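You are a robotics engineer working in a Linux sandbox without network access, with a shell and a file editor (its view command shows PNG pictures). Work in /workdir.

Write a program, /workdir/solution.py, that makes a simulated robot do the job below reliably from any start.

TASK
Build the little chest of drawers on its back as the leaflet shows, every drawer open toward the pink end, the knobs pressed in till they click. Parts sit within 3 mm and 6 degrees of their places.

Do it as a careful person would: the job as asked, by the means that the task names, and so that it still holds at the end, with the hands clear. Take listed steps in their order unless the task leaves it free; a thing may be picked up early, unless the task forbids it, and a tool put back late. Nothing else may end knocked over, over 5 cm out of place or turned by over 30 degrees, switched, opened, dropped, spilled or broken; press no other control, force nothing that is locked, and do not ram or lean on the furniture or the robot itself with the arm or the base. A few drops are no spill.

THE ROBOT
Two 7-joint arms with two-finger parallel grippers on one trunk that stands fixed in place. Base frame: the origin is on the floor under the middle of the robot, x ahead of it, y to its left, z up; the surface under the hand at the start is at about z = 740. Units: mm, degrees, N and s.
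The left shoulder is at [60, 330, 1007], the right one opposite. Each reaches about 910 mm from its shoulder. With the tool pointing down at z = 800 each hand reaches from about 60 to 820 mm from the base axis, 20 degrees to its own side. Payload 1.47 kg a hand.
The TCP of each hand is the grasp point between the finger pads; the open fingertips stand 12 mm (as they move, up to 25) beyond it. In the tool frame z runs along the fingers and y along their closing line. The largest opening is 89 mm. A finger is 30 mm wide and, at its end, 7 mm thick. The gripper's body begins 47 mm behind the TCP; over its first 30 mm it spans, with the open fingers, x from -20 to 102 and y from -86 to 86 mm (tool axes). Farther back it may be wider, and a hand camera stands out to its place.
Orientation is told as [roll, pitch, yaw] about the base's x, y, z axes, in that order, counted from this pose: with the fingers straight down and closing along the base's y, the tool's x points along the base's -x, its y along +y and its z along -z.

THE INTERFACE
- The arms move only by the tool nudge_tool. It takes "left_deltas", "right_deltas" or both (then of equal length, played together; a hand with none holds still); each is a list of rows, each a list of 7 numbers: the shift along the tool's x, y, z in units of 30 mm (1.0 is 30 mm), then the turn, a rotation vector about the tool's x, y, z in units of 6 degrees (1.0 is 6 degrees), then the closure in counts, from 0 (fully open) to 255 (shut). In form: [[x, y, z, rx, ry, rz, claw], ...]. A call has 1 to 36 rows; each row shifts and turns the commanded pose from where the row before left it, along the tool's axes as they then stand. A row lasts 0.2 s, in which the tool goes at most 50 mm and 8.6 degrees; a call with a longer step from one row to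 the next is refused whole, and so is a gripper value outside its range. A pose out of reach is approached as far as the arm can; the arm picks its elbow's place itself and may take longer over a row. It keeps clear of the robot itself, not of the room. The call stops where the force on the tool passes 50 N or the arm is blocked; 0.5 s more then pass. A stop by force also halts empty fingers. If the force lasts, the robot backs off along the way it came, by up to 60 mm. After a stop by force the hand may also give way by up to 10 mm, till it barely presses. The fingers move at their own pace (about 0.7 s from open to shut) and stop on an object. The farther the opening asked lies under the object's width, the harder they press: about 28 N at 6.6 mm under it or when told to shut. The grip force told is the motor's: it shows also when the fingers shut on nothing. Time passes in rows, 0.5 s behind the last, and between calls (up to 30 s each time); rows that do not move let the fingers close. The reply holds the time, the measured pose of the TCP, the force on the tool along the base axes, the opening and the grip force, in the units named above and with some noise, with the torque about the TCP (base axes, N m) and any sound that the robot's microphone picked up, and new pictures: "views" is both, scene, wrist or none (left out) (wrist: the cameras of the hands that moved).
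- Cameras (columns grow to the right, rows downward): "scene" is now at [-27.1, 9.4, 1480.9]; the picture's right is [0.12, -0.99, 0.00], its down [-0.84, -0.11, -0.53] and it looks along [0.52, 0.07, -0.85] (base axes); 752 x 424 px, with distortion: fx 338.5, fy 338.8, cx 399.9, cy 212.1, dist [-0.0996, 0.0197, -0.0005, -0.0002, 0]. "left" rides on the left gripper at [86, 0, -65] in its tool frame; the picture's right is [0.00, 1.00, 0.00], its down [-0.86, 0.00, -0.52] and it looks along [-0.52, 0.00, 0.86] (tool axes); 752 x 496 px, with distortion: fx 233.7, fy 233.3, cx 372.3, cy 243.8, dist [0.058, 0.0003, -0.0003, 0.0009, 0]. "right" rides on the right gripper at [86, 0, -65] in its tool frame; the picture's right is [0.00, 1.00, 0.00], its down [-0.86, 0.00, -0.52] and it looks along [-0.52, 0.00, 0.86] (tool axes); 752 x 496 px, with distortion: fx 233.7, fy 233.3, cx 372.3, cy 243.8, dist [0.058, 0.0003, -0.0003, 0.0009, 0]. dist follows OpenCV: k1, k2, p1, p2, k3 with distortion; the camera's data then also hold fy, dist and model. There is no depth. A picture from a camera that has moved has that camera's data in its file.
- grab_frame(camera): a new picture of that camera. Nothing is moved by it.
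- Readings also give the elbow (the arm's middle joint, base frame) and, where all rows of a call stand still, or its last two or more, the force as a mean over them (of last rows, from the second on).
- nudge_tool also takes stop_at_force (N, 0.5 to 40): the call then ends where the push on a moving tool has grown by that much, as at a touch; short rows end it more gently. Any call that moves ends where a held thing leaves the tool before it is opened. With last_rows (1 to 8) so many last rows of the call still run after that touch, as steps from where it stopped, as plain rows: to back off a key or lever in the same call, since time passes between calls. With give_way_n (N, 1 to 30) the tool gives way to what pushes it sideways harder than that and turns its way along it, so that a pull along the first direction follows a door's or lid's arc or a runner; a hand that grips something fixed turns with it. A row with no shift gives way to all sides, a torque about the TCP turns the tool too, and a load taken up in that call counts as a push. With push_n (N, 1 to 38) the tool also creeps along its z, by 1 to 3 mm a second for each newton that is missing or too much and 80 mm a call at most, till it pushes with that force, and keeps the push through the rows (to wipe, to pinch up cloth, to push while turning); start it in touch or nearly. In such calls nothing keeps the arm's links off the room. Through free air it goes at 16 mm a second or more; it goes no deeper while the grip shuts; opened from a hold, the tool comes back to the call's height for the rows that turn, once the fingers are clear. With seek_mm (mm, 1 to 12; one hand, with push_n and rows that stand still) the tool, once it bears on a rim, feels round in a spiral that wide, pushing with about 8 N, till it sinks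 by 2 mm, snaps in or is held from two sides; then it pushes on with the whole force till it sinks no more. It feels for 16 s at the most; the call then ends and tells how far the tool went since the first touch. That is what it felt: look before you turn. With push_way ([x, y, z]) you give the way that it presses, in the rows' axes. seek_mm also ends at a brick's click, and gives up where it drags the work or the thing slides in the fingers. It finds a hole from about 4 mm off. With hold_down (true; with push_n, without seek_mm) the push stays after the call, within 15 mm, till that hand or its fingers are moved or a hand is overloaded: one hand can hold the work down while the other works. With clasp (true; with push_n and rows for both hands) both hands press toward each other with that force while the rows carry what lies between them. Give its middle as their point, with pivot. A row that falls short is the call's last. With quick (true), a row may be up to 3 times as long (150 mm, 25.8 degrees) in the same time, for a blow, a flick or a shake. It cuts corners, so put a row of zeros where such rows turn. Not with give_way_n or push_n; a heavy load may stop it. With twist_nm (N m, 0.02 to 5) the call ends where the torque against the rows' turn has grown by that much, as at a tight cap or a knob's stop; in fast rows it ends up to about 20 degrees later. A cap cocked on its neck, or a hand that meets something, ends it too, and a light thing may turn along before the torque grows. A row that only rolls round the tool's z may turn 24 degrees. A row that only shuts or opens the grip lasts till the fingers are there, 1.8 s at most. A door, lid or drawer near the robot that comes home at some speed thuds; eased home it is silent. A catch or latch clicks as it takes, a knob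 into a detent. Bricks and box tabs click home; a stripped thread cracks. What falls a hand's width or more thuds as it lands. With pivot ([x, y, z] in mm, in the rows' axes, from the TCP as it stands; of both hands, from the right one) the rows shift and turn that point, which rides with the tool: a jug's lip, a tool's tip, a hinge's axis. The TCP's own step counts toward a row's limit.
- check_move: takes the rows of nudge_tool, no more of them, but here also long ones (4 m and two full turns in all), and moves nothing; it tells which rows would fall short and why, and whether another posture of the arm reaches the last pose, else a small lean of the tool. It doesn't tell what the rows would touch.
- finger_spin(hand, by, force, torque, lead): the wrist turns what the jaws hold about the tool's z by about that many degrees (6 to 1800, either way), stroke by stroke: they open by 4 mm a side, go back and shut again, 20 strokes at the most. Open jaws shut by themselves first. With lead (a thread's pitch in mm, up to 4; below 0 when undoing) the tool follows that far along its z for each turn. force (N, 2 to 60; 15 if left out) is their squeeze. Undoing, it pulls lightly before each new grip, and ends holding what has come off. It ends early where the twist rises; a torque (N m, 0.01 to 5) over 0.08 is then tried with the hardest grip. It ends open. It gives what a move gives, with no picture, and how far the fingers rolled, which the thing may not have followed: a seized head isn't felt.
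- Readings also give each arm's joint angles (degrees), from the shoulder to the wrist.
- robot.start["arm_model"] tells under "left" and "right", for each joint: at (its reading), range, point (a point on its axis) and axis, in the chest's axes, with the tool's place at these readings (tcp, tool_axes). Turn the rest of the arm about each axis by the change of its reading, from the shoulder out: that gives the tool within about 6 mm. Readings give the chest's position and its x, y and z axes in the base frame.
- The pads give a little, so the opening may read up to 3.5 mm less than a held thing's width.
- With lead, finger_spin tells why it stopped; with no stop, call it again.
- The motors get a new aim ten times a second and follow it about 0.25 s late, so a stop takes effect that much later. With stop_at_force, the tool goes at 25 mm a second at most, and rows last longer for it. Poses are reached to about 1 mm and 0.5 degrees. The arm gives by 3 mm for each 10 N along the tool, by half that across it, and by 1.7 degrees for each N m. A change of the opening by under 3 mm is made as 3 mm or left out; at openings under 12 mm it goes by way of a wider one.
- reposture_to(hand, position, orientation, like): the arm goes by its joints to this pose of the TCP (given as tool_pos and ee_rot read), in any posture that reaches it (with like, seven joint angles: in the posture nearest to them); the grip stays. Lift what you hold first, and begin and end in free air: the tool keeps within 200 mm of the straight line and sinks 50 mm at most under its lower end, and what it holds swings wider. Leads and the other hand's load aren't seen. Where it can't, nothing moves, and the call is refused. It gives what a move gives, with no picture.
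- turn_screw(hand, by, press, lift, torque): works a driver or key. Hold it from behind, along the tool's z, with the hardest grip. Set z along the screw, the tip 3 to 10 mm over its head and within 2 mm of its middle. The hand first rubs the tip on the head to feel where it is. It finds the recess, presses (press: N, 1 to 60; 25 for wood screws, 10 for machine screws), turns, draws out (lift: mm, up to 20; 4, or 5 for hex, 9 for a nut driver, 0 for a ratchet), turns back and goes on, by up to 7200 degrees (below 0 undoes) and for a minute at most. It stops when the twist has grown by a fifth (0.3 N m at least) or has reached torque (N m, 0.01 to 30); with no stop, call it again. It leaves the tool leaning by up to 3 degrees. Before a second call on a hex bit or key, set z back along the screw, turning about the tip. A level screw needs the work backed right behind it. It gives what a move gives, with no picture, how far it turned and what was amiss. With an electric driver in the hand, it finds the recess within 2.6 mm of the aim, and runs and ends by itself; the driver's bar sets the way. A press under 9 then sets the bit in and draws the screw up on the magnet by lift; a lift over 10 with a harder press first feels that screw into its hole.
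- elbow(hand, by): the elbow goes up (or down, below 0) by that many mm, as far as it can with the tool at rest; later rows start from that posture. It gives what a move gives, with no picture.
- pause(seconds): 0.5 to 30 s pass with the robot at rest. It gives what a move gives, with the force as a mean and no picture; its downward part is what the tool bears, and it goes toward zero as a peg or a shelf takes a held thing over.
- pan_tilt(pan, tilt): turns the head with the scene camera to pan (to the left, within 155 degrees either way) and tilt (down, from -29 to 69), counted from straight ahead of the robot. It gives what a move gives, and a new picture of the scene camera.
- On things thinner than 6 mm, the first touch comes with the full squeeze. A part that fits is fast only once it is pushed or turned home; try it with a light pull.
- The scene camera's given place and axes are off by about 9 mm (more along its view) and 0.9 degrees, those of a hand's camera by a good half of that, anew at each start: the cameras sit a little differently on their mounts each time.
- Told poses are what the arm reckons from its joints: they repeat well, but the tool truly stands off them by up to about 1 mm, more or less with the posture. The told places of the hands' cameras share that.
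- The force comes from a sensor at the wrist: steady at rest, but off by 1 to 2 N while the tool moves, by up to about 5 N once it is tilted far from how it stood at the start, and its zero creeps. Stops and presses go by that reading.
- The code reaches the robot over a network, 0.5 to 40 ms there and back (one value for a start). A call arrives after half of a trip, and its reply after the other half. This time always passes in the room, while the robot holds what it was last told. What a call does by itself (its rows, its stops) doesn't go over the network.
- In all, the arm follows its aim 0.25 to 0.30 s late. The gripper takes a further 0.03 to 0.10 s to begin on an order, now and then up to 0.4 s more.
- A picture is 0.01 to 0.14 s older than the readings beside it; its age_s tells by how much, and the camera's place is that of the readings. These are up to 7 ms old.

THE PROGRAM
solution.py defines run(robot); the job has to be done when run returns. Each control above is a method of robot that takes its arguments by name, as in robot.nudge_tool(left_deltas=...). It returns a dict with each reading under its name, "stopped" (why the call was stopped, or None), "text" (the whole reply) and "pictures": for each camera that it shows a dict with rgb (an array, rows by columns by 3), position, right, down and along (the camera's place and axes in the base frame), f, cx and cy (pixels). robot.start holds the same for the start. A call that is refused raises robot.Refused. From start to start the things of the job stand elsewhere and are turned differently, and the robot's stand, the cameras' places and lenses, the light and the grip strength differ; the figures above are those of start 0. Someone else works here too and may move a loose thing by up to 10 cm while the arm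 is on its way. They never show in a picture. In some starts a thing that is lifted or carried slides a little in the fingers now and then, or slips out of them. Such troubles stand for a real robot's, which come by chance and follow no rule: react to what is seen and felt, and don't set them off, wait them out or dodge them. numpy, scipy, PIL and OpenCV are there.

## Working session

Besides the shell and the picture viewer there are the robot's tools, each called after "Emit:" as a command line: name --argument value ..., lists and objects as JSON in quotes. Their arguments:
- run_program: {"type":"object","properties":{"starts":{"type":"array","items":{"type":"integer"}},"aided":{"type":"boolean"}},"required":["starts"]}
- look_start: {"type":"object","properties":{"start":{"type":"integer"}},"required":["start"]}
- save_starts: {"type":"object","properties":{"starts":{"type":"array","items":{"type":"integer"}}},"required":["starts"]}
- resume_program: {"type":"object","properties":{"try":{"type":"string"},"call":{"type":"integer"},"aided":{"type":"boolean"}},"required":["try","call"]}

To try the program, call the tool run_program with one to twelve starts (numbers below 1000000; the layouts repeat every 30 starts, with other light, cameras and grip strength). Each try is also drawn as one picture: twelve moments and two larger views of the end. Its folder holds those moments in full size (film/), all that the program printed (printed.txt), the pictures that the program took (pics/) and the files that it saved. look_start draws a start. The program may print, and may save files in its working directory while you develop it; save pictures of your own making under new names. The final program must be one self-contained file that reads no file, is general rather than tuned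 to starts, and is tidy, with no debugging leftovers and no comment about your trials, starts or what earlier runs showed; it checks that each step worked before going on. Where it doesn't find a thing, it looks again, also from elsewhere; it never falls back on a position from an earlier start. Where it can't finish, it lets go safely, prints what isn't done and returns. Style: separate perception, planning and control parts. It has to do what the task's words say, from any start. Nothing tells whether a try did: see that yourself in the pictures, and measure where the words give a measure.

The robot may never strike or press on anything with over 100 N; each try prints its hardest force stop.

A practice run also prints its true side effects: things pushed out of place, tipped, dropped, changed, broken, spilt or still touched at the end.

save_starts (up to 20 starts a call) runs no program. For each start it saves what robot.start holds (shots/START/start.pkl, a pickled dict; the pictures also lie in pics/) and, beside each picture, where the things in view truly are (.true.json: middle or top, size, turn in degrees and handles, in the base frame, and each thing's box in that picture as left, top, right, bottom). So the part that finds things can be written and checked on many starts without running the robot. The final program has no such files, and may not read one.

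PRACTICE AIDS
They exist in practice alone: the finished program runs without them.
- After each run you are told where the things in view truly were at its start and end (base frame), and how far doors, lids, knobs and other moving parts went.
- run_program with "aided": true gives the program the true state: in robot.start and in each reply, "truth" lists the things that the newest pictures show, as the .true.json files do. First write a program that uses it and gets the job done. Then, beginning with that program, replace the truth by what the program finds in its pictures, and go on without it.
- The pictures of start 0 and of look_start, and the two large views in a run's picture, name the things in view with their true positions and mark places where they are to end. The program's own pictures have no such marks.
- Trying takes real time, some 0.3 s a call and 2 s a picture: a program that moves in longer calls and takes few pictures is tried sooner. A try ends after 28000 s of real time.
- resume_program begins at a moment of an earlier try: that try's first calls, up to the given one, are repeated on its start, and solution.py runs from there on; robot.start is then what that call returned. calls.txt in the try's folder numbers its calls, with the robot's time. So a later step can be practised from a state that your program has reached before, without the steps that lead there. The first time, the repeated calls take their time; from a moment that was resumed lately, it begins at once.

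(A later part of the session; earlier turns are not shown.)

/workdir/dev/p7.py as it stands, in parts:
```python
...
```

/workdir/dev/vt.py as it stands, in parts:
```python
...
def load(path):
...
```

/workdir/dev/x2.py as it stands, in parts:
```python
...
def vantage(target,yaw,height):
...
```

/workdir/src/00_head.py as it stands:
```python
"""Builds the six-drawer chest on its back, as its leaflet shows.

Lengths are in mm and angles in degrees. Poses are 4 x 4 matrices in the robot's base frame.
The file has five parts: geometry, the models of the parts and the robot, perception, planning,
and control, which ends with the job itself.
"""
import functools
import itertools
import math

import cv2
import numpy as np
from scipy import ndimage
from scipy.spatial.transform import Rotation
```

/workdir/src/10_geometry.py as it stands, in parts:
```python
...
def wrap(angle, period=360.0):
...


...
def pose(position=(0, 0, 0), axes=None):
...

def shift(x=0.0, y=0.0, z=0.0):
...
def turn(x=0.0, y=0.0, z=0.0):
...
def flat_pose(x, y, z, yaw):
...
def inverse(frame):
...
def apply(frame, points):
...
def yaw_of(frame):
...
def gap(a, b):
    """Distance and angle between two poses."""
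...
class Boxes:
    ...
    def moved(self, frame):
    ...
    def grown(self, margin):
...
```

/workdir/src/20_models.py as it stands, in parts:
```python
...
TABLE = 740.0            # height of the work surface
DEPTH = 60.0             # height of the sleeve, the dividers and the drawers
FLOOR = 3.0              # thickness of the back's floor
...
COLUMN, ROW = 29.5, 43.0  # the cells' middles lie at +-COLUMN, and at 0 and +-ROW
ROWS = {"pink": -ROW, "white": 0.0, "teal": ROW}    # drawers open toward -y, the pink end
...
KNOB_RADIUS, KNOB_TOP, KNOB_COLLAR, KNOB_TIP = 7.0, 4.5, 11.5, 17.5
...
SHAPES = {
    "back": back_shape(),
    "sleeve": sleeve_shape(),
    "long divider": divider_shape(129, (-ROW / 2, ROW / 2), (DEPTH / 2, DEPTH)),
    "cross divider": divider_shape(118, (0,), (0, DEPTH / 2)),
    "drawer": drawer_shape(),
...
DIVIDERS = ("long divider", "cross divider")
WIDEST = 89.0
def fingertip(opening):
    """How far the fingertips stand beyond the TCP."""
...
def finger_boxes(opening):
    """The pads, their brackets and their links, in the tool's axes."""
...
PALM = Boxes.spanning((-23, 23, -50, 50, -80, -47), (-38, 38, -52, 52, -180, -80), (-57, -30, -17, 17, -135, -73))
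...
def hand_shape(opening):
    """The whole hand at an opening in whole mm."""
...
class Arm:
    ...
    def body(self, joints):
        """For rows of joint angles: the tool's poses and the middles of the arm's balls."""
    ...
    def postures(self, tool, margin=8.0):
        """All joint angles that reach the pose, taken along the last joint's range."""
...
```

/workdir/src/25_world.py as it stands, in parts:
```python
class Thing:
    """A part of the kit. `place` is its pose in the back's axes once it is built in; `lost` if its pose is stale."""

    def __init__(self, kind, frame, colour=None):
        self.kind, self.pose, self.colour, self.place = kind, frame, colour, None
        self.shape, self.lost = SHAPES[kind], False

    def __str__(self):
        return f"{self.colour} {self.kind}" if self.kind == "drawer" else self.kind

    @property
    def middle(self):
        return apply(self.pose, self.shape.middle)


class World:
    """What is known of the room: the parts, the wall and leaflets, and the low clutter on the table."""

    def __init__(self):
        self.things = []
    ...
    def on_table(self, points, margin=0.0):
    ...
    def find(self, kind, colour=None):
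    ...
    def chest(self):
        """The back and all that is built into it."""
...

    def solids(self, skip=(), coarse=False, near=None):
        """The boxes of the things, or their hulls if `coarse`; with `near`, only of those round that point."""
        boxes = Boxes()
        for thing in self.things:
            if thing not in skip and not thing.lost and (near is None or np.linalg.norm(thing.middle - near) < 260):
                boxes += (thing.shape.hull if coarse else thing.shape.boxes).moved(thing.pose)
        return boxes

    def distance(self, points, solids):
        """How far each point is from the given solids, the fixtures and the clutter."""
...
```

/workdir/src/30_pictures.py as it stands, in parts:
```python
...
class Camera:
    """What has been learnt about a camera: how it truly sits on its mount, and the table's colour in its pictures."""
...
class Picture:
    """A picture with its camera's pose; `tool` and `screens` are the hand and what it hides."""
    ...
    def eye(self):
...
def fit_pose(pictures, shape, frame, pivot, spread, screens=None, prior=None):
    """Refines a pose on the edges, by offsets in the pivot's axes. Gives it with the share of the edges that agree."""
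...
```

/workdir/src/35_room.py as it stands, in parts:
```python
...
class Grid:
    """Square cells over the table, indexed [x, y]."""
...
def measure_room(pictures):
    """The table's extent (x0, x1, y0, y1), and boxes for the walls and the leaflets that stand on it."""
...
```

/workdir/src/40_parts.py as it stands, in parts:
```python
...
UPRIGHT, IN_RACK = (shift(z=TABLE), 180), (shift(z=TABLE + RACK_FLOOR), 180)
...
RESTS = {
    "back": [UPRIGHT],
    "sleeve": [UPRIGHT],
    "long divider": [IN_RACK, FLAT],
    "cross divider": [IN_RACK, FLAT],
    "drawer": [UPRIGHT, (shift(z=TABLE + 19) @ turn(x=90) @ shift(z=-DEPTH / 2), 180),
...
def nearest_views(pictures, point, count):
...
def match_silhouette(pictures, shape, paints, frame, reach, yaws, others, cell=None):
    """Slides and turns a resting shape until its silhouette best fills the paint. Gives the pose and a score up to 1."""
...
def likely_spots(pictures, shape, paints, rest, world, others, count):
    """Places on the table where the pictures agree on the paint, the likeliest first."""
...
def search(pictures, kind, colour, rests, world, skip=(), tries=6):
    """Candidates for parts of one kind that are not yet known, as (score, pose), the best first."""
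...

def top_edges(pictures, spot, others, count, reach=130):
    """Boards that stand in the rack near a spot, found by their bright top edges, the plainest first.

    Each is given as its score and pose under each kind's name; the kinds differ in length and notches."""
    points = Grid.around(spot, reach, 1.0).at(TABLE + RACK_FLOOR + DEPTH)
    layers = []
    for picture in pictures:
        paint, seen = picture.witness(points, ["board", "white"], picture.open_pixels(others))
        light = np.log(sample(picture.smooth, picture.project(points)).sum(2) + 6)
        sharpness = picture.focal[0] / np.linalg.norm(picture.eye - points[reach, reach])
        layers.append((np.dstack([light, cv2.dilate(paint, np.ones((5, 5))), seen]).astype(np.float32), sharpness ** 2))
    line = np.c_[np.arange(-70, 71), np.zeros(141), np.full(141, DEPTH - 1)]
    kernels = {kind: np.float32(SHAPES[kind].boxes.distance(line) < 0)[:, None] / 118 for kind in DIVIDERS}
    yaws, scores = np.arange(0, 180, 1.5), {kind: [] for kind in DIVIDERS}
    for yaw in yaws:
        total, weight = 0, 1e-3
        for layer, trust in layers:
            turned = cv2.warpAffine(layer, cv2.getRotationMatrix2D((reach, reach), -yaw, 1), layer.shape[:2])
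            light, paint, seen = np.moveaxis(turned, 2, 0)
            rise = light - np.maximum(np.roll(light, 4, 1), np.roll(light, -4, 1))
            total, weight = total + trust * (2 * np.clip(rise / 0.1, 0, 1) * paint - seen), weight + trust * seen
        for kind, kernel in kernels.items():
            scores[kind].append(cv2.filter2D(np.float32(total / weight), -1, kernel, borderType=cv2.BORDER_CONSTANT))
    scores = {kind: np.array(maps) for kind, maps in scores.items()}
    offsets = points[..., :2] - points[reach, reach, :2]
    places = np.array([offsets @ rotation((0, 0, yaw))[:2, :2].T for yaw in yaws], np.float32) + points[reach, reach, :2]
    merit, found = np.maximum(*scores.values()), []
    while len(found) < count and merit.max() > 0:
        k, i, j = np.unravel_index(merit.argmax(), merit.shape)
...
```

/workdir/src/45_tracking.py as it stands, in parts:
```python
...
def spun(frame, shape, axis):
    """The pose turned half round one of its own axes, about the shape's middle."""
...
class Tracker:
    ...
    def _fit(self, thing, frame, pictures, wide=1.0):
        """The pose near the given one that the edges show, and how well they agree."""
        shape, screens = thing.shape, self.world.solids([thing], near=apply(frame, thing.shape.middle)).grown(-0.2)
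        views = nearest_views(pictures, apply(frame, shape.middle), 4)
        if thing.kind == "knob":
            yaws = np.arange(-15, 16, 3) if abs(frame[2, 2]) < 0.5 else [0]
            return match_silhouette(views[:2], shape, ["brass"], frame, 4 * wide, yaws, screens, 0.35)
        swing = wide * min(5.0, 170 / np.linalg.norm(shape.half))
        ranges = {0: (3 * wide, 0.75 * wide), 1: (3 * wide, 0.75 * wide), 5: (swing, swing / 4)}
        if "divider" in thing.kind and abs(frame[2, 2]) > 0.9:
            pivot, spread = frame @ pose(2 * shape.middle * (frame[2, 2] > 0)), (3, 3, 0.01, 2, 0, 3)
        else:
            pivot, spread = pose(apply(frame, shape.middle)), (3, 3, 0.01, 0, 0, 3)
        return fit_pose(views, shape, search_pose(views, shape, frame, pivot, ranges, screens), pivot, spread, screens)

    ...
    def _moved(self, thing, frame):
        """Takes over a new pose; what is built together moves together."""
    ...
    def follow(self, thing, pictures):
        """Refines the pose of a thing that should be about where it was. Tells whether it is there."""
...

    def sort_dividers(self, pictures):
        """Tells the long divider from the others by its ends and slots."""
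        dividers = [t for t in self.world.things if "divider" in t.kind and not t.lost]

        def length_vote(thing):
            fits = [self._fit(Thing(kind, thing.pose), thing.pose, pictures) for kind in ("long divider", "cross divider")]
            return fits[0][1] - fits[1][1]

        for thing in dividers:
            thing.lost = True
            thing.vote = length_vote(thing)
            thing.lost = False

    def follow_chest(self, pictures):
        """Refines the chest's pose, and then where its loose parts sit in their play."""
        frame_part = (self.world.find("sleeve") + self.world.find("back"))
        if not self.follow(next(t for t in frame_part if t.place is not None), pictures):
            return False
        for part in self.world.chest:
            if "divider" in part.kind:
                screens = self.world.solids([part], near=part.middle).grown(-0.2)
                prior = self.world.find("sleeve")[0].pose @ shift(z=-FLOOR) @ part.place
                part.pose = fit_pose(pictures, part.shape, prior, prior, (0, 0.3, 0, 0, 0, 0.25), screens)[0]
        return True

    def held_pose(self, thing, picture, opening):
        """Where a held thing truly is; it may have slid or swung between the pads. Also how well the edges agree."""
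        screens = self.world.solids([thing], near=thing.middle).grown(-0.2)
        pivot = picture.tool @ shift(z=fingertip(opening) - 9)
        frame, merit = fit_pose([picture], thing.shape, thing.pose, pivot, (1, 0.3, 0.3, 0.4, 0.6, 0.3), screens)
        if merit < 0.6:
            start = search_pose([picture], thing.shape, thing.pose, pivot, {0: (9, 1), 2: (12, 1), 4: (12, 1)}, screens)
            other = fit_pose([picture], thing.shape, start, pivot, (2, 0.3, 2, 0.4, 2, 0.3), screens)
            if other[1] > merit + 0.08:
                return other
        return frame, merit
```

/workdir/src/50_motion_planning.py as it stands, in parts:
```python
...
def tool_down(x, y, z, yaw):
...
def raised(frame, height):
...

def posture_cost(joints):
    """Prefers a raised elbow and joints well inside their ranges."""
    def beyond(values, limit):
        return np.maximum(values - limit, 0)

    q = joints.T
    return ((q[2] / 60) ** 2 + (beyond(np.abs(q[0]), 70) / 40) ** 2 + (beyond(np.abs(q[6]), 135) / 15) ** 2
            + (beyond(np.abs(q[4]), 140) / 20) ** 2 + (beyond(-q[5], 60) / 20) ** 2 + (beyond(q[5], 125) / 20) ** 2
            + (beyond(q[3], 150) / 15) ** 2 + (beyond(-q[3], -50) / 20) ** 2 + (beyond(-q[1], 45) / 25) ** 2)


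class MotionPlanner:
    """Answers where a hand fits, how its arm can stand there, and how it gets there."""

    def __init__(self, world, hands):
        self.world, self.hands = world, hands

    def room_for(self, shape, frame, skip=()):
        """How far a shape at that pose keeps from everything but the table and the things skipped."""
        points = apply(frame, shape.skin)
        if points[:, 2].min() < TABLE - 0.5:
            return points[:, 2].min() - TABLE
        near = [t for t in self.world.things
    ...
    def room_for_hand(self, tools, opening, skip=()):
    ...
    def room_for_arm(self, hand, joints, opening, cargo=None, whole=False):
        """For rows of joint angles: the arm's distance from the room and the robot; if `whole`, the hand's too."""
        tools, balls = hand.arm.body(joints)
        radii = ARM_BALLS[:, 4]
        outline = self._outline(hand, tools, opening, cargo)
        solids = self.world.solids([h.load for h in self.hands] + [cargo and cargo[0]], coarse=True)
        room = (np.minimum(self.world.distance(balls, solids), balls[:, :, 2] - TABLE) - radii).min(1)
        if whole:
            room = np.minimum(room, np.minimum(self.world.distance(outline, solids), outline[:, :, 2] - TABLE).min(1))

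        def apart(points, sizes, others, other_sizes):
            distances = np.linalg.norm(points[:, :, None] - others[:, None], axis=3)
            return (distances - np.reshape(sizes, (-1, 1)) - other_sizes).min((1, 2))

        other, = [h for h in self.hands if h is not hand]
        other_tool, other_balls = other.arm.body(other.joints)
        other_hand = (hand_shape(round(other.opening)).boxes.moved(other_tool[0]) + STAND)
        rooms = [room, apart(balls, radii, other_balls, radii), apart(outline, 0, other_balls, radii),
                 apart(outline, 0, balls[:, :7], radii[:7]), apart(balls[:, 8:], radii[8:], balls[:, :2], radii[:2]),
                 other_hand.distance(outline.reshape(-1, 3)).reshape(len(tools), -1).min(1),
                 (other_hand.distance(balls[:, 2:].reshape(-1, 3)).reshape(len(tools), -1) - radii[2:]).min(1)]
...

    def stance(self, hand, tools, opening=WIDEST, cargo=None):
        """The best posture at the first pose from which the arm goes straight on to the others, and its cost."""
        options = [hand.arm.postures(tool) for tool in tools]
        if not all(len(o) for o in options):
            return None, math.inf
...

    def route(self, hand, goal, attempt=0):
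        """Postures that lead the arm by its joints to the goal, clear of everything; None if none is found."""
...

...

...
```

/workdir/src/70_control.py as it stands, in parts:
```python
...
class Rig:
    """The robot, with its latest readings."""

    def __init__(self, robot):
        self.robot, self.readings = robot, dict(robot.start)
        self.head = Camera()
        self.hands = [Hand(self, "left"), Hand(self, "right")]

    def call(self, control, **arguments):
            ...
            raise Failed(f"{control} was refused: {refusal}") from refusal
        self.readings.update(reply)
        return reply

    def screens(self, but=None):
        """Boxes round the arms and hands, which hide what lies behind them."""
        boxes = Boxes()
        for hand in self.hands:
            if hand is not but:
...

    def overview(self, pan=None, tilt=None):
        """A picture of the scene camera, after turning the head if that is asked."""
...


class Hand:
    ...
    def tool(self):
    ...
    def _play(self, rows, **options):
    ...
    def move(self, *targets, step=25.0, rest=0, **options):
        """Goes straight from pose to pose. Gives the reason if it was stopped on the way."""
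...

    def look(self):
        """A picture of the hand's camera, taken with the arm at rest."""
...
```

```bash
cd /workdir && python3 - <<'EOF'
s=open('src/40_parts.py').read()
s=s.replace("total + trust * (2 * np.clip(rise / 0.1, 0, 1) * paint - seen), weight + trust * seen","total + trust * seen * (2 * np.clip(rise / 0.1, 0, 1) * paint - 1), weight + trust * seen")
s=s.replace("total, weight = 0, 1e-3","total, weight = 0, 0.05")
s=s.replace("count, reach=130","count, reach=120").replace("np.arange(0, 180, 1.5)","np.arange(0, 180, 2.0)")
open('src/40_parts.py','w').write(s)
EOF
python3 dev/p7.py
```

```text
2 scene [682. 350.] cr 0.48/0.52 [ 7. -5.] 90 | lo 0.43/0.38 [ 4. -5.] 90 | cr 0.17/0.22 [108. -94.] 10 | lo 0.19/0.19 [-96. -24.] 42
2 scene [ 916. -634.] cr 0.03/0.03 [   95. -1068.] 76 | cr 0.03/0.03 [  118. -1079.] 100 | cr 0.02/0.02 [  90. -950.] 82 | cr 0.01/0.01 [  135. -1077.] 116
2 scene [ 490. -496.] lo 0.10/0.10 [ -33. -850.] 92 | lo 0.02/0.02 [   4. -834.] 134 | lo 0.01/0.01 [ -48. -860.] 76 | lo 0.01/0.01 [   0. -851.] 126
   t 4.1
2 hands [682. 350.] cr 0.82/0.94 [ 2. -0.] 90 | lo 0.77/0.66 [ 0. -0.] 90 | cr 0.64/0.75 [ 2. -1.] 90 | cr 0.27/0.32 [91.  9.] 14
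2 hands [ 526. -472.] lo 0.00/0.00 [-111. -956.] 152 | lo 0.00/0.00 [-201. -934.] 0 | cr 0.00/0.00 [ -16. -754.] 80 | lo 0.00/0.00 [-179. -952.] 8
2 hands [ 532. -634.] cr 0.05/0.05 [  18. -960.] 142 | lo -0.03/0.01 [-115. -822.] 50 | lo 0.00/0.00 [-140. -991.] 76 | lo 0.00/0.00 [-158. -984.] 58
   t 4.3
7 scene [526. 398.] lo 0.72/0.60 [-2.  8.] 88 | cr 0.28/0.30 [-2.  9.] 90 | cr 0.23/0.23 [ 1. 13.] 86 | cr 0.17/0.20 [106. -91.] 12
7 scene [ 340. -634.] lo 0.02/0.01 [ -10. -951.] 164 | lo 0.01/0.01 [  -35. -1000.] 96 | lo 0.00/0.00 [ -173. -1158.] 10 | lo 0.00/0.00 [ -70. -987.] 72
7 scene [ 448. -400.] cr 0.15/0.14 [  -7. -658.] 112 | lo 0.02/0.04 [-181. -702.] 10 | lo -0.01/0.03 [-197. -774.] 130 | lo 0.01/0.01 [-189. -760.] 116
   t 3.7
7 hands [532. 404.] lo 0.96/0.83 [-0.  0.] 90 | cr 0.83/0.95 [2. 0.] 90 | cr 0.83/0.95 [2. 1.] 90 | cr 0.41/0.44 [83. -5.] 8
7 hands [ 382. -544.] lo 0.55/0.56 [-228. -913.] 90 | lo 0.19/0.16 [ -228. -1003.] 90 | lo 0.09/0.07 [ -18. -804.] 102 | lo 0.05/0.05 [ -245. -1021.] 72
7 hands [ 376. -424.] lo 0.58/0.61 [-229. -886.] 92 | lo 0.25/0.25 [-229. -766.] 88 | lo 0.01/0.01 [-276. -850.] 142 | lo -0.02/0.00 [-276. -869.] 150
   t 4.7
12 scene [ 448. -466.] lo 0.06/0.04 [ -22. -877.] 96 | lo 0.05/0.05 [ -80. -986.] 0 | lo 0.04/0.04 [  10. -869.] 128 | lo 0.00/0.00 [ -35. -909.] 68
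12 scene [622. 374.] cr 0.17/0.23 [  73. -146.] 176 | cr 0.21/0.22 [-4. -4.] 90 | lo 0.20/0.18 [-6. -3.] 90 | cr 0.09/0.11 [113. -97.] 20
12 scene [ 550. -418.] cr 0.19/0.18 [  13. -707.] 108 | lo 0.04/0.03 [-181. -727.] 12 | lo 0.02/0.02 [-192. -788.] 124 | cr 0.01/0.02 [ -14. -679.] 100
   t 4.2
12 hands [634. 404.] lo 0.96/0.87 [-1. -1.] 90 | cr 0.75/0.85 [-0. -1.] 90 | cr 0.70/0.82 [1. 1.] 90 | cr 0.18/0.25 [85. 51.] 16
12 hands [ 814. -400.] cr 0.26/0.28 [  65. -697.] 10 | cr 0.18/0.21 [  55. -680.] 176 | cr 0.16/0.16 [ 205. -905.] 128 | cr 0.08/0.07 [ 122. -798.] 128
12 hands [ 484. -406.] cr 0.00/0.00 [  -8. -736.] 80 | lo 0.00/0.00 [-115. -645.] 138 | lo 0.00/0.00 [-151. -660.] 158 | lo 0.00/0.00 [-172. -669.] 168
   t 4.5
17 scene [568. 278.] cr 0.49/0.54 [-10. -25.] 90 | lo 0.22/0.21 [-12. -23.] 90 | cr 0.13/0.19 [  83. -137.] 2 | cr 0.09/0.07 [   3. -153.] 32
17 scene [ 496. -538.] lo 0.15/0.15 [  21. -684.] 112 | cr 0.13/0.13 [ -10. -783.] 114 | cr 0.07/0.07 [  11. -791.] 136 | lo 0.01/0.02 [-179. -736.] 8
17 scene [ 382. -538.] lo 0.05/0.08 [-186. -691.] 138 | lo 0.04/0.04 [-210. -698.] 158 | lo 0.02/0.02 [ -12. -881.] 116 | lo 0.01/0.01 [ -91. -693.] 24
   t 4.0
17 hands [580. 302.] lo 0.98/0.86 [-2. -1.] 90 | cr 0.82/0.95 [ 0. -1.] 90 | cr 0.81/0.94 [ 2. -1.] 90 | cr 0.36/0.39 [  -9. -120.] 54
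17 hands [ 484. -484.] lo 0.01/0.03 [  -2. -943.] 64 | lo 0.00/0.00 [ -95. -887.] 138 | lo 0.00/0.00 [-148. -867.] 158 | lo 0.00/0.00 [-136. -897.] 6
17 hands [ 418. -580.] lo 0.48/0.48 [-238. -825.] 88 | lo 0.18/0.15 [-242. -915.] 88 | lo 0.07/0.07 [-226. -933.] 104 | lo 0.07/0.07 [-253. -806.] 104
   t 4.6
22 scene [ 532. -418.] cr 0.76/0.73 [ -10. -769.] 90 | cr 0.27/0.25 [ -10. -859.] 90 | lo 0.24/0.23 [-177. -851.] 90 | lo 0.10/0.10 [-187. -743.] 102
22 scene [ 454. -502.] lo 0.16/0.13 [ -17. -809.] 88 | lo 0.05/0.05 [-127. -748.] 38 | lo 0.00/0.00 [ -15. -931.] 56 | lo 0.00/0.00 [ -129. -1015.] 0
22 scene [634. 386.] lo 0.31/0.29 [-72. -23.] 88 | lo 0.25/0.25 [8. 7.] 90 | cr 0.24/0.24 [13. 13.] 88 | cr 0.21/0.21 [11. 33.] 90
   t 3.8
22 hands [ 532. -388.] lo 0.00/0.00 [ -92. -630.] 150 | lo 0.00/0.00 [-125. -657.] 170 | lo 0.00/0.00 [-221. -749.] 122 | lo 0.00/0.00 [-124. -919.] 8
22 hands [634. 410.] lo 0.97/0.90 [-2. -1.] 90 | cr 0.81/0.94 [2. 0.] 90 | cr 0.78/0.91 [1. 0.] 90 | cr 0.46/0.52 [ 29. 128.] 2
22 hands [ 472. -484.] cr 0.00/0.00 [  -7. -816.] 72 | lo 0.00/0.00 [-177. -735.] 158 | lo 0.00/0.00 [ -52. -733.] 20 | lo -0.01/0.00 [ -123. -1046.] 44
   t 4.5
27 scene [532. 296.] cr 0.62/0.74 [ 2. -4.] 90 | lo 0.64/0.52 [-1. -4.] 90 | cr 0.33/0.36 [ 5. -4.] 90 | cr 0.12/0.12 [126. -35.] 36
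27 scene [ 346. -562.] lo 0.00/0.00 [-102. -978.] 36 | lo 0.00/0.00 [ -77. -936.] 60 | lo 0.00/0.00 [ -32. -898.] 36 | lo 0.00/0.00 [ -91. -916.] 84
27 scene [ 472. -526.] cr 0.12/0.12 [  -1. -668.] 116 | cr 0.07/0.06 [  15. -772.] 120 | lo 0.03/0.03 [-173. -794.] 126 | lo -0.05/0.01 [-157. -729.] 10
   t 3.8
27 hands [538. 308.] cr 0.82/0.95 [2. 1.] 90 | lo 0.94/0.81 [-0.  0.] 90 | cr 0.83/0.93 [3. 0.] 90 | lo 0.59/0.66 [ -9. 126.] 178
27 hands [ 382. -514.] cr 0.00/0.00 [   1. -781.] 66 | cr 0.00/0.00 [  -5. -747.] 72 | cr 0.00/0.00 [  -7. -874.] 104 | lo 0.00/0.00 [-259. -762.] 112
27 hands [ 376. -634.] lo 0.13/0.13 [ -224. -1011.] 96 | lo 0.09/0.07 [-238. -910.] 100 | lo 0.08/0.08 [ -209. -1011.] 112 | lo 0.03/0.03 [-253. -917.] 116
   t 4.1
```

```bash
cd /workdir && grep -A6 -E "^(down|seek|press)" runs/007_start1/printed.txt | cut -c1-900 | head -40; cat > dev/p8.py <<'EOF'
exec(open('dev/base.py').read())
class FR:
    def __init__(s,st): s.start=st
for s in range(0,30,3):
    st=pickle.load(open(f'shots/{s}/start.pkl','rb'));rig=Rig(FR(st))
    P=[Picture(st['pictures']['scene'],rig.head,screens=rig.screens())]
    for h in rig.hands: P.append(Picture(st['pictures'][h.side],h.camera,h.tool,(finger_boxes(h.opening)+PALM).grown(1).moved(h.tool)+rig.screens(but=h)))
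    tr=json.load(open(glob.glob(f'shots/{s}/pics/*scene.true.json')[0]));tr=tr['things'] if isinstance(tr,dict) else tr
    l=[t for t in tr if 'two-slot' in t['name']]
    e,f=measure_room(P);print(s,e,len(f.frames),l and l[0]['centre'],rig.hands[0].tool[:3,3],rig.hands[1].tool[:3,3])
EOF
python3 dev/p8.py
```

```text
down [-0.25 -0.01  2.   -0.06  0.03 -0.31] [-0.6  2.   1.9] stopped in row 10 (right hand): the force on the tool changed by as much as was asked; the commanded pose now lies on the row's line, as far along as the tool got
seek [-0.15 -0.01  0.4   0.46  0.43  0.11] [-0.6  1.9  1.1] stopped in row 3 (right hand): it sank and bears again, or is held from two sides; the commanded pose is now the measured one  1084.0]
right joints allow a turn about the tool's z of: [320.0, -80.0]
the right tool went since the first touch: [-0.1, -0.2, -0.9]
chest position: [-0.1, 0.0, 1007.0]
chest axes: [[1.0, 0.0, 0.0], [0.0, 1.0, 0.0], [0.0, 0.0, 1.0]]
head pan, tilt: [7.5, 56.3]
heard: snap
--
press [-0.55  0.79 -7.5   1.45  1.38  0.63] [-5.2 -6.1 30. ] None int angles: [4.5, 68.5, 23.0, 68.0, 37.9, 106.2, -136.2]
right_elbow: [347.9, -287.2, 1070.0]
right joints allow a turn about the tool's z of: [320.0, -80.0]
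chest position: [-0.6, -0.2, 1007.0]
chest axes: [[1.0, 0.0, 0.0005], [0.0, 1.0, 0.0002], [-0.0005, -0.0002, 1.0]]
head pan, tilt: [7.5, 56.3]
{} ['stopped', 'text', 'time_s', 'left_tool_pos', 'left_ee_rot', 'left_force', 'left_mean force', 'left_wrist_torque', 'left_opening', 'left_finger_force', 'left_joint angles', 'left_elbow', 'right_tool_pos', 'right_ee_rot', 'right_force', 'right_mean force', 'right_wrist_torque', 'right_opening', 'right_finger_force', 'right_joint angles', 'right_elbow', "right joints allow a turn about the tool's z of", 'chest position', 'chest axes', 'head pan, tilt', 'truth', 'pictures']
0 (np.float64(204.0), np.float64(828.0), np.float64(-596.0), np.float64(500.0)) 4 [489.0, 300.0, 776.0] [ 438.   148.  1062.2] [ 432.7 -164.7 1005.6]
3 (np.float64(260.0), np.float64(912.0), np.float64(-620.0), np.float64(504.0)) 4 [539.0, 300.0, 776.0] [ 395.3  240.3 1052.8] [ 477.5 -117.3  981. ]
6 (np.float64(268.0), np.float64(896.0), np.float64(-640.0), np.float64(496.0)) 4 [539.0, 300.0, 776.0] [ 439.3  147.2 1017.3] [ 435.3 -156.9 1027.2]
9 (np.float64(356.0), np.float64(1000.0), np.float64(-640.0), np.float64(512.0)) 4 [639.0, 300.0, 776.0] [446.4 121.5 991.7] [ 425.8 -181.1 1066.4]
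12 (np.float64(312.0), np.float64(936.0), np.float64(-576.0), np.float64(584.0)) 4 [589.0, 400.0, 776.0] [ 413.3  337.6 1077. ] [550.6 -94.9 991.8]
15 (np.float64(312.0), np.float64(948.0), np.float64(-640.0), np.float64(528.0)) 3 [589.0, 350.0, 776.0] [ 429.9  321.5 1019.2] [ 443.  -134.8  995.2]
18 (np.float64(208.0), np.float64(852.0), np.float64(-548.0), np.float64(604.0)) 4 [489.0, 400.0, 776.0] [ 443.8  309.3 1050.5] [ 387.2  -54.8 1059. ]
21 (np.float64(304.0), np.float64(944.0), np.float64(-640.0), np.float64(592.0)) 4 [589.0, 400.0, 776.0] [477.6 280.5 994.9] [ 450.5 -106.  1054.1]
24 (np.float64(308.0), np.float64(948.0), np.float64(-640.0), np.float64(504.0)) 4 [589.0, 300.0, 776.0] [ 423.7  185.2 1062.3] [ 434.4 -159.4 1002.2]
27 (np.float64(208.0), np.float64(848.0), np.float64(-640.0), np.float64(488.0)) 4 [489.0, 300.0, 776.0] [ 442.3  137.6 1047.4] [ 366.7 -137.  1076. ]
```

```bash
cd /workdir
cat > src/60_move_planning.py <<'EOF'

# ======================================================================================
# Planning: grips, the places in the chest, and which hand takes what where
# ======================================================================================

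HOVER = 60.0     # a hand arrives this high over a grip
# How high over its seat each kind of part is when it first meets the chest
ENTRY = {"sleeve": 13.0, "long divider": DEPTH, "cross divider": DEPTH, "drawer": DEPTH, "knob": KNOB_TIP - KNOB_COLLAR}


class Grip:
    """The tool's pose in a part's axes, the width between the pads, and the opening to go in with.

    `short` is how far over its seat the part has to be let go; None if the grip only serves to move it about."""

    def __init__(self, tool, width, opening, cost=0.0, short=None):
        self.tool, self.width, self.opening, self.cost, self.short = tool, width, opening, cost, short


def pinch(point, yaw, width, depth, lean=0.0):
    """The tool's pose when the fingertips reach that deep past a point."""
    return tool_down(*point, yaw) @ turn(y=lean) @ shift(z=depth - fingertip(width))


def sleeve_grips():
    for quarter, along, yaw in itertools.product((0, 90, 180, 270), (0, -28, 28), (0, 180)):
        point = along, 60.0 if quarter % 180 else 65.6, DEPTH
        yield Grip(turn(z=quarter) @ pinch(point, yaw, 4.9, 24), 4.9, 26, abs(along) / 20, 0)


def divider_grips(places):
    for along, yaw in itertools.product(places, (0, 180)):
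        yield Grip(pinch((along, 0, DEPTH), yaw, 3, 17), 3, 22, 0, 0)


def drawer_grips():
    """From above by its sides; and slantwise over an edge, to stand it up again."""
    for yaw, aside, opening in itertools.product((90, -90), (0, -9, 9), (70, 62)):
        yield Grip(pinch((0, aside, DEPTH), yaw, 54, 15), 54, opening, abs(aside) / 9 + (70 - opening) / 8, 17)
    for yaw, aside in itertools.product((0, 180), (-16, 16)):
        yield Grip(pinch((aside, 0, DEPTH), yaw, 38, 15), 38, 48, 5, 17)
    for yaw, side, upturned in itertools.product((0, 90, 180, 270), (1, -1), (0, 180)):
        width, reach = (54, 19) if yaw % 180 else (38, 27)
        edge = apply(turn(z=yaw), (-side * reach, 0, DEPTH))
        flip = spun(np.eye(4), SHAPES["drawer"], 1) if upturned else np.eye(4)
        yield Grip(flip @ pinch(edge, yaw, width, 24, -45 * side), width, width + 14, 3)


def knob_grips():
    """For a knob that lies with its x axis up. The first lets a level hand stand it on its peg."""
    def low_pinch(yaw, width, middle, lean, inset):
        reach = (KNOB_RADIUS - 1 - inset * math.sin(math.radians(abs(lean)))) / math.cos(math.radians(lean))
        corner = shift(math.copysign(15 - inset, lean), 0, reach - fingertip(width))
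        return turn(y=90) @ tool_down(middle, 0, 0, yaw) @ turn(y=lean) @ corner

    for opening, cost in ((28, 0), (21, 1.5)):
        yield Grip(low_pinch(0, 14, 0, -7, 23.5), 14, opening, cost, 0)
    for yaw, side, (lean, inset) in itertools.product((0, 90, 180, 270), (1, -1), ((2, 15), (12, 4), (28, 5), (42, 4.5))):
        width, middle = (22, 6.5) if yaw % 180 else (14, 0)
        yield Grip(low_pinch(yaw, width, middle, side * lean, inset), width, width + 8, 1 + lean / 20 + (width - 14) / 3)


GRIPS = {"sleeve": list(sleeve_grips()), "long divider": list(divider_grips((0,))),
         "cross divider": list(divider_grips((-21, 21))), "drawer": list(drawer_grips()), "knob": list(knob_grips())}


def places_for(thing, world):
    """The free places of the chest that a part may take, in the back's axes."""
    if thing.kind == "drawer":
        places = [shift(x, ROWS[thing.colour], FLOOR) for x in (-COLUMN, COLUMN)]
    elif thing.kind == "knob":
        places = [shift(x, y, FLOOR + DEPTH + KNOB_COLLAR) @ turn(z=yaw)
                  for x in (-COLUMN, COLUMN) for y in ROWS.values() for yaw in range(0, 360, 15)]
    elif thing.kind == "cross divider":
        places = [flat_pose(0, y, FLOOR, yaw) for y in (-ROW / 2, ROW / 2) for yaw in (0, 180)]
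    else:
        places = [flat_pose(0, 0, FLOOR, yaw) for yaw in ((0, 180) if thing.kind == "sleeve" else (90, -90))]
    taken = [t.place for t in world.chest if t.kind == thing.kind]
    return [place for place in places if all(gap(place, other)[0] > 10 for other in taken)]


class Move:
    """One hand takes a thing with a grip, and either builds it in at `place` or sets it down at `spot`."""

    def __init__(self, cost, thing, hand, grip, place=None, spot=None):
        self.cost, self.thing, self.hand, self.grip, self.place, self.spot = cost, thing, hand, grip, place, spot


class MovePlanner:
    """Chooses the next move."""

    def __init__(self, world, motion):
        self.world, self.motion = world, motion
        self._stances = {}

    def _stance_cost(self, hand, tool, height, opening):
        """The cost of the arm's posture for coming down from that height; poses within a few mm share their answer."""
        key = hand.side, height, tuple(np.round(tool[:3] / (0.05, 0.05, 0.05, 5)).ravel())
        if key not in self._stances:
            self._stances[key] = self.motion.stance(hand, [raised(tool, height), tool], opening)[1]
        return self._stances[key]

    def _takes(self, thing, frame, grips, hands=None):
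        """The cost of each hand and grip that can take the thing from that pose, or leave it there."""
        costs = {}
        for grip in grips:
            tool = frame @ grip.tool
            if tool[2, 2] < -0.66:
                room = self.motion.room_for_hand([tool, raised(tool, 25)], grip.opening, [thing])
                for hand in (hands or self.motion.hands) if room > 1 else ():
                    cost = self._stance_cost(hand, tool, HOVER, grip.opening) + (max(7 - room, 0) / 3) ** 2
                    if cost < math.inf:
                        costs[hand, grip] = cost + grip.cost
        return costs

    def _build_cost(self, thing, hand, grip, place):
        tool = raised(self.world.seat(place) @ grip.tool, grip.short)
        skip = [thing] + (self.world.chest if thing.kind != "knob" else [])
        room = self.motion.room_for_hand([tool], grip.width + 8, skip)
        if room < 2:
            return math.inf
        return self._stance_cost(hand, tool, ENTRY[thing.kind] + 40, grip.width) + (max(4 - room, 0) / 1.5) ** 2

    def _knob_outlook(self, thing, places):
        """For each free hole: the least cost of the holes that are left once it has its knob."""
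        holes = sorted({tuple(place[:2, 3]) for place in places})
        grip, ways = GRIPS["knob"][0], {hole: [] for hole in holes}
        knobs = {hole: thing.shape.skin + self.world.seat(shift(*hole, places[0][2, 3]))[:3, 3] for hole in holes}
        for place in places:
            cost = min(self._build_cost(thing, hand, grip, place) for hand in self.motion.hands)
            fingers = hand_shape(grip.width + 8).boxes.moved(self.world.seat(place) @ grip.tool)
            barred_by = {hole for hole in holes if fingers.distance(knobs[hole]).min() < 4}
            ways[tuple(place[:2, 3])].append((min(cost, 50), barred_by))

        @functools.lru_cache(maxsize=None)
        def rest(filled):
            return min((min([cost for cost, barred_by in ways[hole] if not barred_by & filled] + [50])
                        + rest(filled | {hole}) for hole in holes if hole not in filled), default=0)

        return {hole: rest(frozenset([hole])) for hole in holes}

    def _builder(self, thing):
        """A function that gives the cost and the best place for building the part in with a hand and a grip."""
        places = places_for(thing, self.world)
        outlook = self._knob_outlook(thing, places) if thing.kind == "knob" else {}
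        least = min(outlook.values(), default=0)

        @functools.lru_cache(maxsize=None)
        def best(hand, grip):
            return min(((self._build_cost(thing, hand, grip, place) + outlook.get(tuple(place[:2, 3]), 0) - least, place)
                        for place in places), key=lambda option: option[0])

        return best

    def _spots(self, thing):
        """Resting poses on clear table near the chest, the best first."""
        points = Grid(25.0).at(TABLE + 5).reshape(-1, 3)
        radius = np.linalg.norm(thing.shape.half[:2])
        points = points[self.world.on_table(points, radius + 35)]
        room = self.world.distance(points, self.world.solids([thing], coarse=True)) - radius
        reach = np.max([np.linalg.norm((points - hand.arm.shoulder)[:, :2], axis=1) for hand in self.motion.hands], 0)
        merit = np.minimum(room, 60) - np.maximum(reach - 600, 0) / 3 - 1000 * (room < 12)
        for _ in range(8):
            point = points[merit.argmax()]
            if merit.max() > -500:
                yield point * (1, 1, 0)
            merit[np.linalg.norm(points - point, axis=1) < 55] = -1000

    def _relay(self, thing, builder):
        """The best move to a spot of the table from which the thing can be built in, or at least handled better."""
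        takes = sorted(self._takes(thing, thing.pose, GRIPS[thing.kind]).items(), key=lambda take: take[1])[:6]
        fitting = [grip for grip in GRIPS[thing.kind] if grip.short is not None and grip.cost < 1]
        upturned = thing.kind == "drawer" and thing.pose[2, 2] < -0.5
        rests = [RESTS[thing.kind][1][0], shift(z=TABLE + 19) @ turn(x=-90) @ shift(z=-DEPTH / 2)] if upturned else \
            [shift(z=TABLE) if thing.kind == "sleeve" else RESTS[thing.kind][0][0]]
        best = None
        for rank, point in enumerate(self._spots(thing) if takes else ()):
            for rest, yaw in itertools.product(rests, range(0, 360, 45)):
                spot = flat_pose(*point, yaw) @ rest
                onward = 0 if upturned else min((cost + builder(*key)[0] for key, cost in
                                                 self._takes(thing, spot, fitting).items()), default=math.inf)
                for (hand, grip), cost in takes:
                    cost += onward + rank / 2
                    if cost < (best.cost if best else math.inf):
                        cost += self._takes(thing, spot, [grip], [hand]).get((hand, grip), math.inf)
                        if cost < (best.cost if best else math.inf):
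                            best = Move(cost, thing, hand, grip, spot=spot)
            if best and best.cost < takes[0][1] + 4 + 2 * rank:
                break
        return best

    def next_move(self, things):
        """The best move for one of these parts: straight into the chest if one can go there. None if there is none."""
        self._stances = {key: cost for key, cost in self._stances.items() if cost < math.inf}
        builders, moves = {}, []
        for thing in things:
            if str(thing) not in builders:
                builders[str(thing)] = self._builder(thing)
            fitting = [grip for grip in GRIPS[thing.kind] if grip.short is not None]
            for (hand, grip), cost in self._takes(thing, thing.pose, fitting).items():
                more, place = builders[str(thing)](hand, grip)
                moves.append(Move(cost + more, thing, hand, grip, place=place))
        best = min(moves, key=lambda move: move.cost, default=None)
        if best is None or best.cost > 9:
            for thing in things if things[0].kind not in DIVIDERS else ():
                relay = self._relay(thing, builders[str(thing)])
                if relay and (best is None or relay.cost + 5 < best.cost):
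                    return relay
        return best if best and best.cost < math.inf else None
EOF
python3 - <<'EOF'
s=open('/workdir/src/25_world.py').read()
s=s.replace('''    def solids(self''','''    def seat(self, place):
        """The pose of a place of the chest, reckoned from the sleeve once that is in."""
        base = max((t for t in self.chest if t.kind in ("back", "sleeve")), key=lambda t: t.kind == "sleeve")
        return base.pose @ inverse(base.place) @ place

    def solids(self''')
open('/workdir/src/25_world.py','w').write(s)

s=open('/workdir/src/50_motion_planning.py').read()
s=s.replace('''        self.world, self.hands = world, hands
''','''        self.world, self.hands = world, hands
        self.parking = {}
''')
s=s.replace('''"""Answers where a hand fits, how its arm can stand there, and how it gets there."""''','''"""Answers where a hand fits, how its arm can stand there, and how it gets there.

    `parking` holds each arm's joint angles for waiting; stances are planned with the other arm waiting there."""''')
s=s.replace('''other_tool, other_balls = other.arm.body(other.joints)''','''other_tool, other_balls = other.arm.body(other.joints if whole else self.parking.get(other, other.joints))''')
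s=s.replace('''        options = [hand.arm.postures(tool) for tool in tools]
''','''        if np.linalg.norm(tools[-1][:3, 3] - hand.arm.shoulder) > 920:
            return None, math.inf
        options = [hand.arm.postures(tool) for tool in tools]
''')
s=s.replace('''def posture_cost(''','''def vantage(point, yaw, height):
    """The tool's pose for a picture of a point from that height over the table."""
    return tool_down(point[0], point[1], TABLE + height, yaw) @ shift(x=0.3 * (height + 35) - 86)


def posture_cost(''')
s=s.replace('''    def route(''','''    def lookout(self, hand, point, yaw, height):
        """The tool's pose nearest to that vantage which the arm reaches with ease; None if there is none."""
        for share, swing in itertools.product(np.arange(0, 0.6, 0.06), (0, 25, -25)):
            tool = vantage(point + share * (hand.arm.shoulder - point), yaw + swing, height)
            if self.room_for_hand([tool], WIDEST) > 30 and self.stance(hand, [tool])[1] < 3:
                return tool
        return None

    def route(''')
open('/workdir/src/50_motion_planning.py','w').write(s)

s=open('/workdir/src/45_tracking.py').read()
a=s.index('    def sort_dividers');b=s.index('    def follow_chest')
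s=s[:a]+'''    def seek_in_rack(self, dividers, pictures):
        """Finds these dividers side by side in their rack. Tells whether all of them were found."""
        others, best = self.world.solids(dividers).grown(1.5), (0.55 * len(dividers), None)
        for spot in rack_spots(pictures, self.world, others):
            boards = top_edges(nearest_views(pictures, spot, 3), spot, others, len(dividers))
            for order in itertools.permutations(boards, len(dividers)):
                scores, frames = zip(*(board[thing.kind] for board, thing in zip(order, dividers)))
                if all(abs(wrap(yaw_of(frame) - yaw_of(frames[0]), 180)) < 7 for frame in frames):
                    best = max(best, (sum(scores), frames), key=lambda option: option[0])
            if best[0] > 0.75 * len(dividers):
                break
        for thing, frame in zip(dividers, best[1] or ()):
            self._moved(thing, frame)
        return best[1] is not None and all([self.follow(thing, pictures) for thing in dividers])

    def glimpse(self, thing, pictures):
        """Places a standing thing roughly, by its silhouette alone."""
        for score, frame in search(pictures, thing.kind, thing.colour, [UPRIGHT], self.world, [thing], 3)[:1]:
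            if score > 0.3:
                self._moved(thing, frame)

'''+s[b:]
a=s.index('    def follow_chest');b=s.index('    def held_pose')
s=s[:a]+'''    def follow_chest(self, pictures):
        """Refines the chest's pose, and then where the dividers stand in their play. Tells whether it is there."""
        if not self.follow(self.world.base, pictures):
            return False
        for part in self.world.chest:
            if part.kind in DIVIDERS:
                screens, seat = self.world.solids([part], near=part.middle).grown(-0.2), self.world.seat(part.place)
                part.pose = fit_pose(pictures, part.shape, seat, seat, (0, 0.3, 0, 0, 0, 0.25), screens)[0]
        return True

    def height_over_seat(self, thing, picture):
        """Fits a part that has been let go in the chest. Gives how high it stands; None if it isn't seen there."""
        seat, screens = self.world.seat(thing.place), self.world.solids([thing], near=thing.middle).grown(-0.2)
        fits = []
        for height in (0, 4, 8, 12, 16, 20):
            frame, merit = fit_pose([picture], thing.shape, raised(seat, height), seat, (0.4, 0.4, 30, 0.1, 0.1, 0.5), screens)
            fits.append((merit, frame))
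            if merit > 0.7:
                break
        merit, frame = max(fits, key=lambda fit: fit[0])
        return frame[2, 3] - seat[2, 3] if merit > 0.35 else None

'''+s[b:]
s=s.replace('''        pivot = picture.tool @ shift(z=fingertip(opening) - 9)
''','''        if thing.kind == "knob":
            return match_silhouette([picture], thing.shape, ["brass"], thing.pose, 4, [0], screens, 0.25)
        pivot = picture.tool @ shift(z=fingertip(opening) - 9)
''')
s=s.replace('"divider" in thing.kind','thing.kind in DIVIDERS')
open('/workdir/src/45_tracking.py','w').write(s)

s=open('/workdir/src/25_world.py').read()
s=s.replace('''    def seat(self, place):
        """The pose of a place of the chest, reckoned from the sleeve once that is in."""
        base = max((t for t in self.chest if t.kind in ("back", "sleeve")), key=lambda t: t.kind == "sleeve")
        return base.pose @ inverse(base.place) @ place
''','''    @property
    def base(self):
        """The part from which the chest's places are reckoned: the sleeve once it is in, until then the back."""
        return next(t for t in self.find("sleeve") + self.find("back") if t.place is not None)

    def seat(self, place):
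        """The pose of a place of the chest."""
        return self.base.pose @ inverse(self.base.place) @ place
''')
open('/workdir/src/25_world.py','w').write(s)

s=open('/workdir/src/40_parts.py').read()
s=s.replace('''def top_edges(''','''def rack_spots(pictures, world, others):
    """Places where boards may stand, those nearest to the kit's other parts first."""
    kit = np.mean([t.middle for t in world.things if t.kind in ("back", "sleeve")], 0)
    spots = likely_spots(pictures, SHAPES["sleeve"], ["board"], IN_RACK[0], world, others, 4)
    return sorted(spots, key=lambda spot: np.linalg.norm(spot - kit))


def top_edges(''')
open('/workdir/src/40_parts.py','w').write(s)

s=open('/workdir/src/70_control.py').read()
s=s.replace('''        self.readings.update(reply)
        return reply
''','''        self.readings.update(reply)
        self.sounds += re.findall(r"^heard: (.*)", reply.get("text", ""), re.MULTILINE)
        for hand in self.hands:
            if hand.load is not None:
                hand.load.pose = hand.tool @ hand.grip
        return reply
''')
s=s.replace('''        self.head = Camera()
''','''        self.head, self.sounds = Camera(), []
''').replace('"""The robot, with its latest readings."""','"""The robot, with its latest readings and the sounds that it has heard."""')
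s=s.replace('''    def overview(self''','''    def first_pictures(self):
        pictures = self.robot.start["pictures"]
        return [Picture(pictures["scene"], self.head, screens=self.screens())] + [
            hand.picture(pictures[hand.side]) for hand in self.hands]

    def overview(self''')
a=s.index('    def look(self)')
s=s[:a]+'''    def picture(self, data):
        own = (finger_boxes(self.opening) + PALM).grown(1.0).moved(self.tool)
        return Picture(data, self.camera, self.tool, own + self.rig.screens(but=self))

    def look(self):
        """A picture of the hand's camera, taken with the arm at rest."""
        pictures = self._play([[0] * 6], views="wrist")["pictures"]
        return self.picture(pictures.get(self.side) or self.rig.call("grab_frame", camera=self.side)["pictures"][self.side])
'''
open('/workdir/src/70_control.py','w').write(s)
s=open('/workdir/src/00_head.py').read()
s=s.replace('import math\n','import math\nimport re\n')
open('/workdir/src/00_head.py','w').write(s)
EOF
cat > dev/g1.py <<'EOF'
exec(open('dev/base.py').read())
# check grips
rest=RESTS['knob'][0][0]
for g in GRIPS['knob'][:12]+GRIPS['knob'][-3:]:
    T=rest@g.tool;pts=apply(T,hand_shape(g.width).skin)
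    print(np.round(T[:3,3],1),T[:3,2],T[:3,0],'low %.2f'%(pts[:,2].min()-740),inverse(g.tool)[:3,3])
for g in GRIPS['drawer'][-16:-8]: print(apply(g.tool,(0,0,fingertip(g.width))),g.tool[:3,2],g.tool[:3,1],g.width)
EOF
python3 dev/g1.py
```

```text
[  5.8   0.  769.7] [ 0.12  0.   -0.99] [-0.99  0.   -0.12] low 3.07 [ 8.5   0.   21.84]
[  5.8   0.  769.7] [ 0.12  0.   -0.99] [-0.99  0.   -0.12] low 3.07 [ 8.5   0.   21.84]
[  0.7   0.  766.5] [-0.03  0.   -1.  ] [-1.    0.    0.03] low 1.00 [ 0.    0.   19.52]
[ -6.7   0.  768.6] [-0.21  0.   -0.98] [-0.98  0.    0.21] low 1.00 [-11.     0.    19.72]
[  1.    0.  770.1] [-0.47  0.   -0.88] [-0.88  0.    0.47] low 1.00 [-10.     0.    20.86]
[  6.2   0.  769.6] [-0.67  0.   -0.74] [-0.74  0.    0.67] low 1.00 [-10.5    0.    20.98]
[ -0.7   0.  766.5] [ 0.03  0.   -1.  ] [-1.    0.   -0.03] low 1.00 [-0.    0.   19.52]
[  6.7   0.  768.6] [ 0.21  0.   -0.98] [-0.98  0.   -0.21] low 1.00 [11.    0.   19.72]
[ -1.    0.  770.1] [ 0.47  0.   -0.88] [-0.88  0.   -0.47] low 1.00 [10.    0.   20.86]
[ -6.2   0.  769.6] [ 0.67  0.   -0.74] [-0.74  0.   -0.67] low 1.00 [10.5   0.   20.98]
[  6.5   0.7 766.4] [-0.   -0.03 -1.  ] [-0.   -1.    0.03] low 1.00 [ 0.    6.5  19.41]
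[  6.5  -6.7 768.5] [-0.   -0.21 -0.98] [-0.   -0.98  0.21] low 1.00 [-11.     6.5   19.61]
[  6.5  -6.7 768.5] [-0.   -0.21 -0.98] [ 0.    0.98 -0.21] low 1.00 [11.   -6.5  19.61]
[  6.5   0.9 770. ] [-0.   -0.47 -0.88] [ 0.    0.88 -0.47] low 1.00 [10.   -6.5  20.76]
[  6.5   6.2 769.5] [-0.   -0.67 -0.74] [ 0.    0.74 -0.67] low 1.00 [10.5  -6.5  20.87]
[-10.03   0.    43.03] [ 0.71  0.   -0.71] [0. 1. 0.] 38
[10.03  0.   16.97] [-0.71  0.    0.71] [0. 1. 0.] 38
[10.03  0.   43.03] [-0.71  0.   -0.71] [0. 1. 0.] 38
[-10.03   0.    16.97] [0.71 0.   0.71] [0. 1. 0.] 38
[-0.   -2.03 43.03] [ 0.    0.71 -0.71] [-1.  0.  0.] 54
[ 0.   -2.03 16.97] [-0.    0.71  0.71] [1. 0. 0.] 54
[ 0.    2.03 43.03] [-0.   -0.71 -0.71] [-1.  0.  0.] 54
[ 0.    2.03 16.97] [-0.   -0.71  0.71] [1. 0. 0.] 54
```

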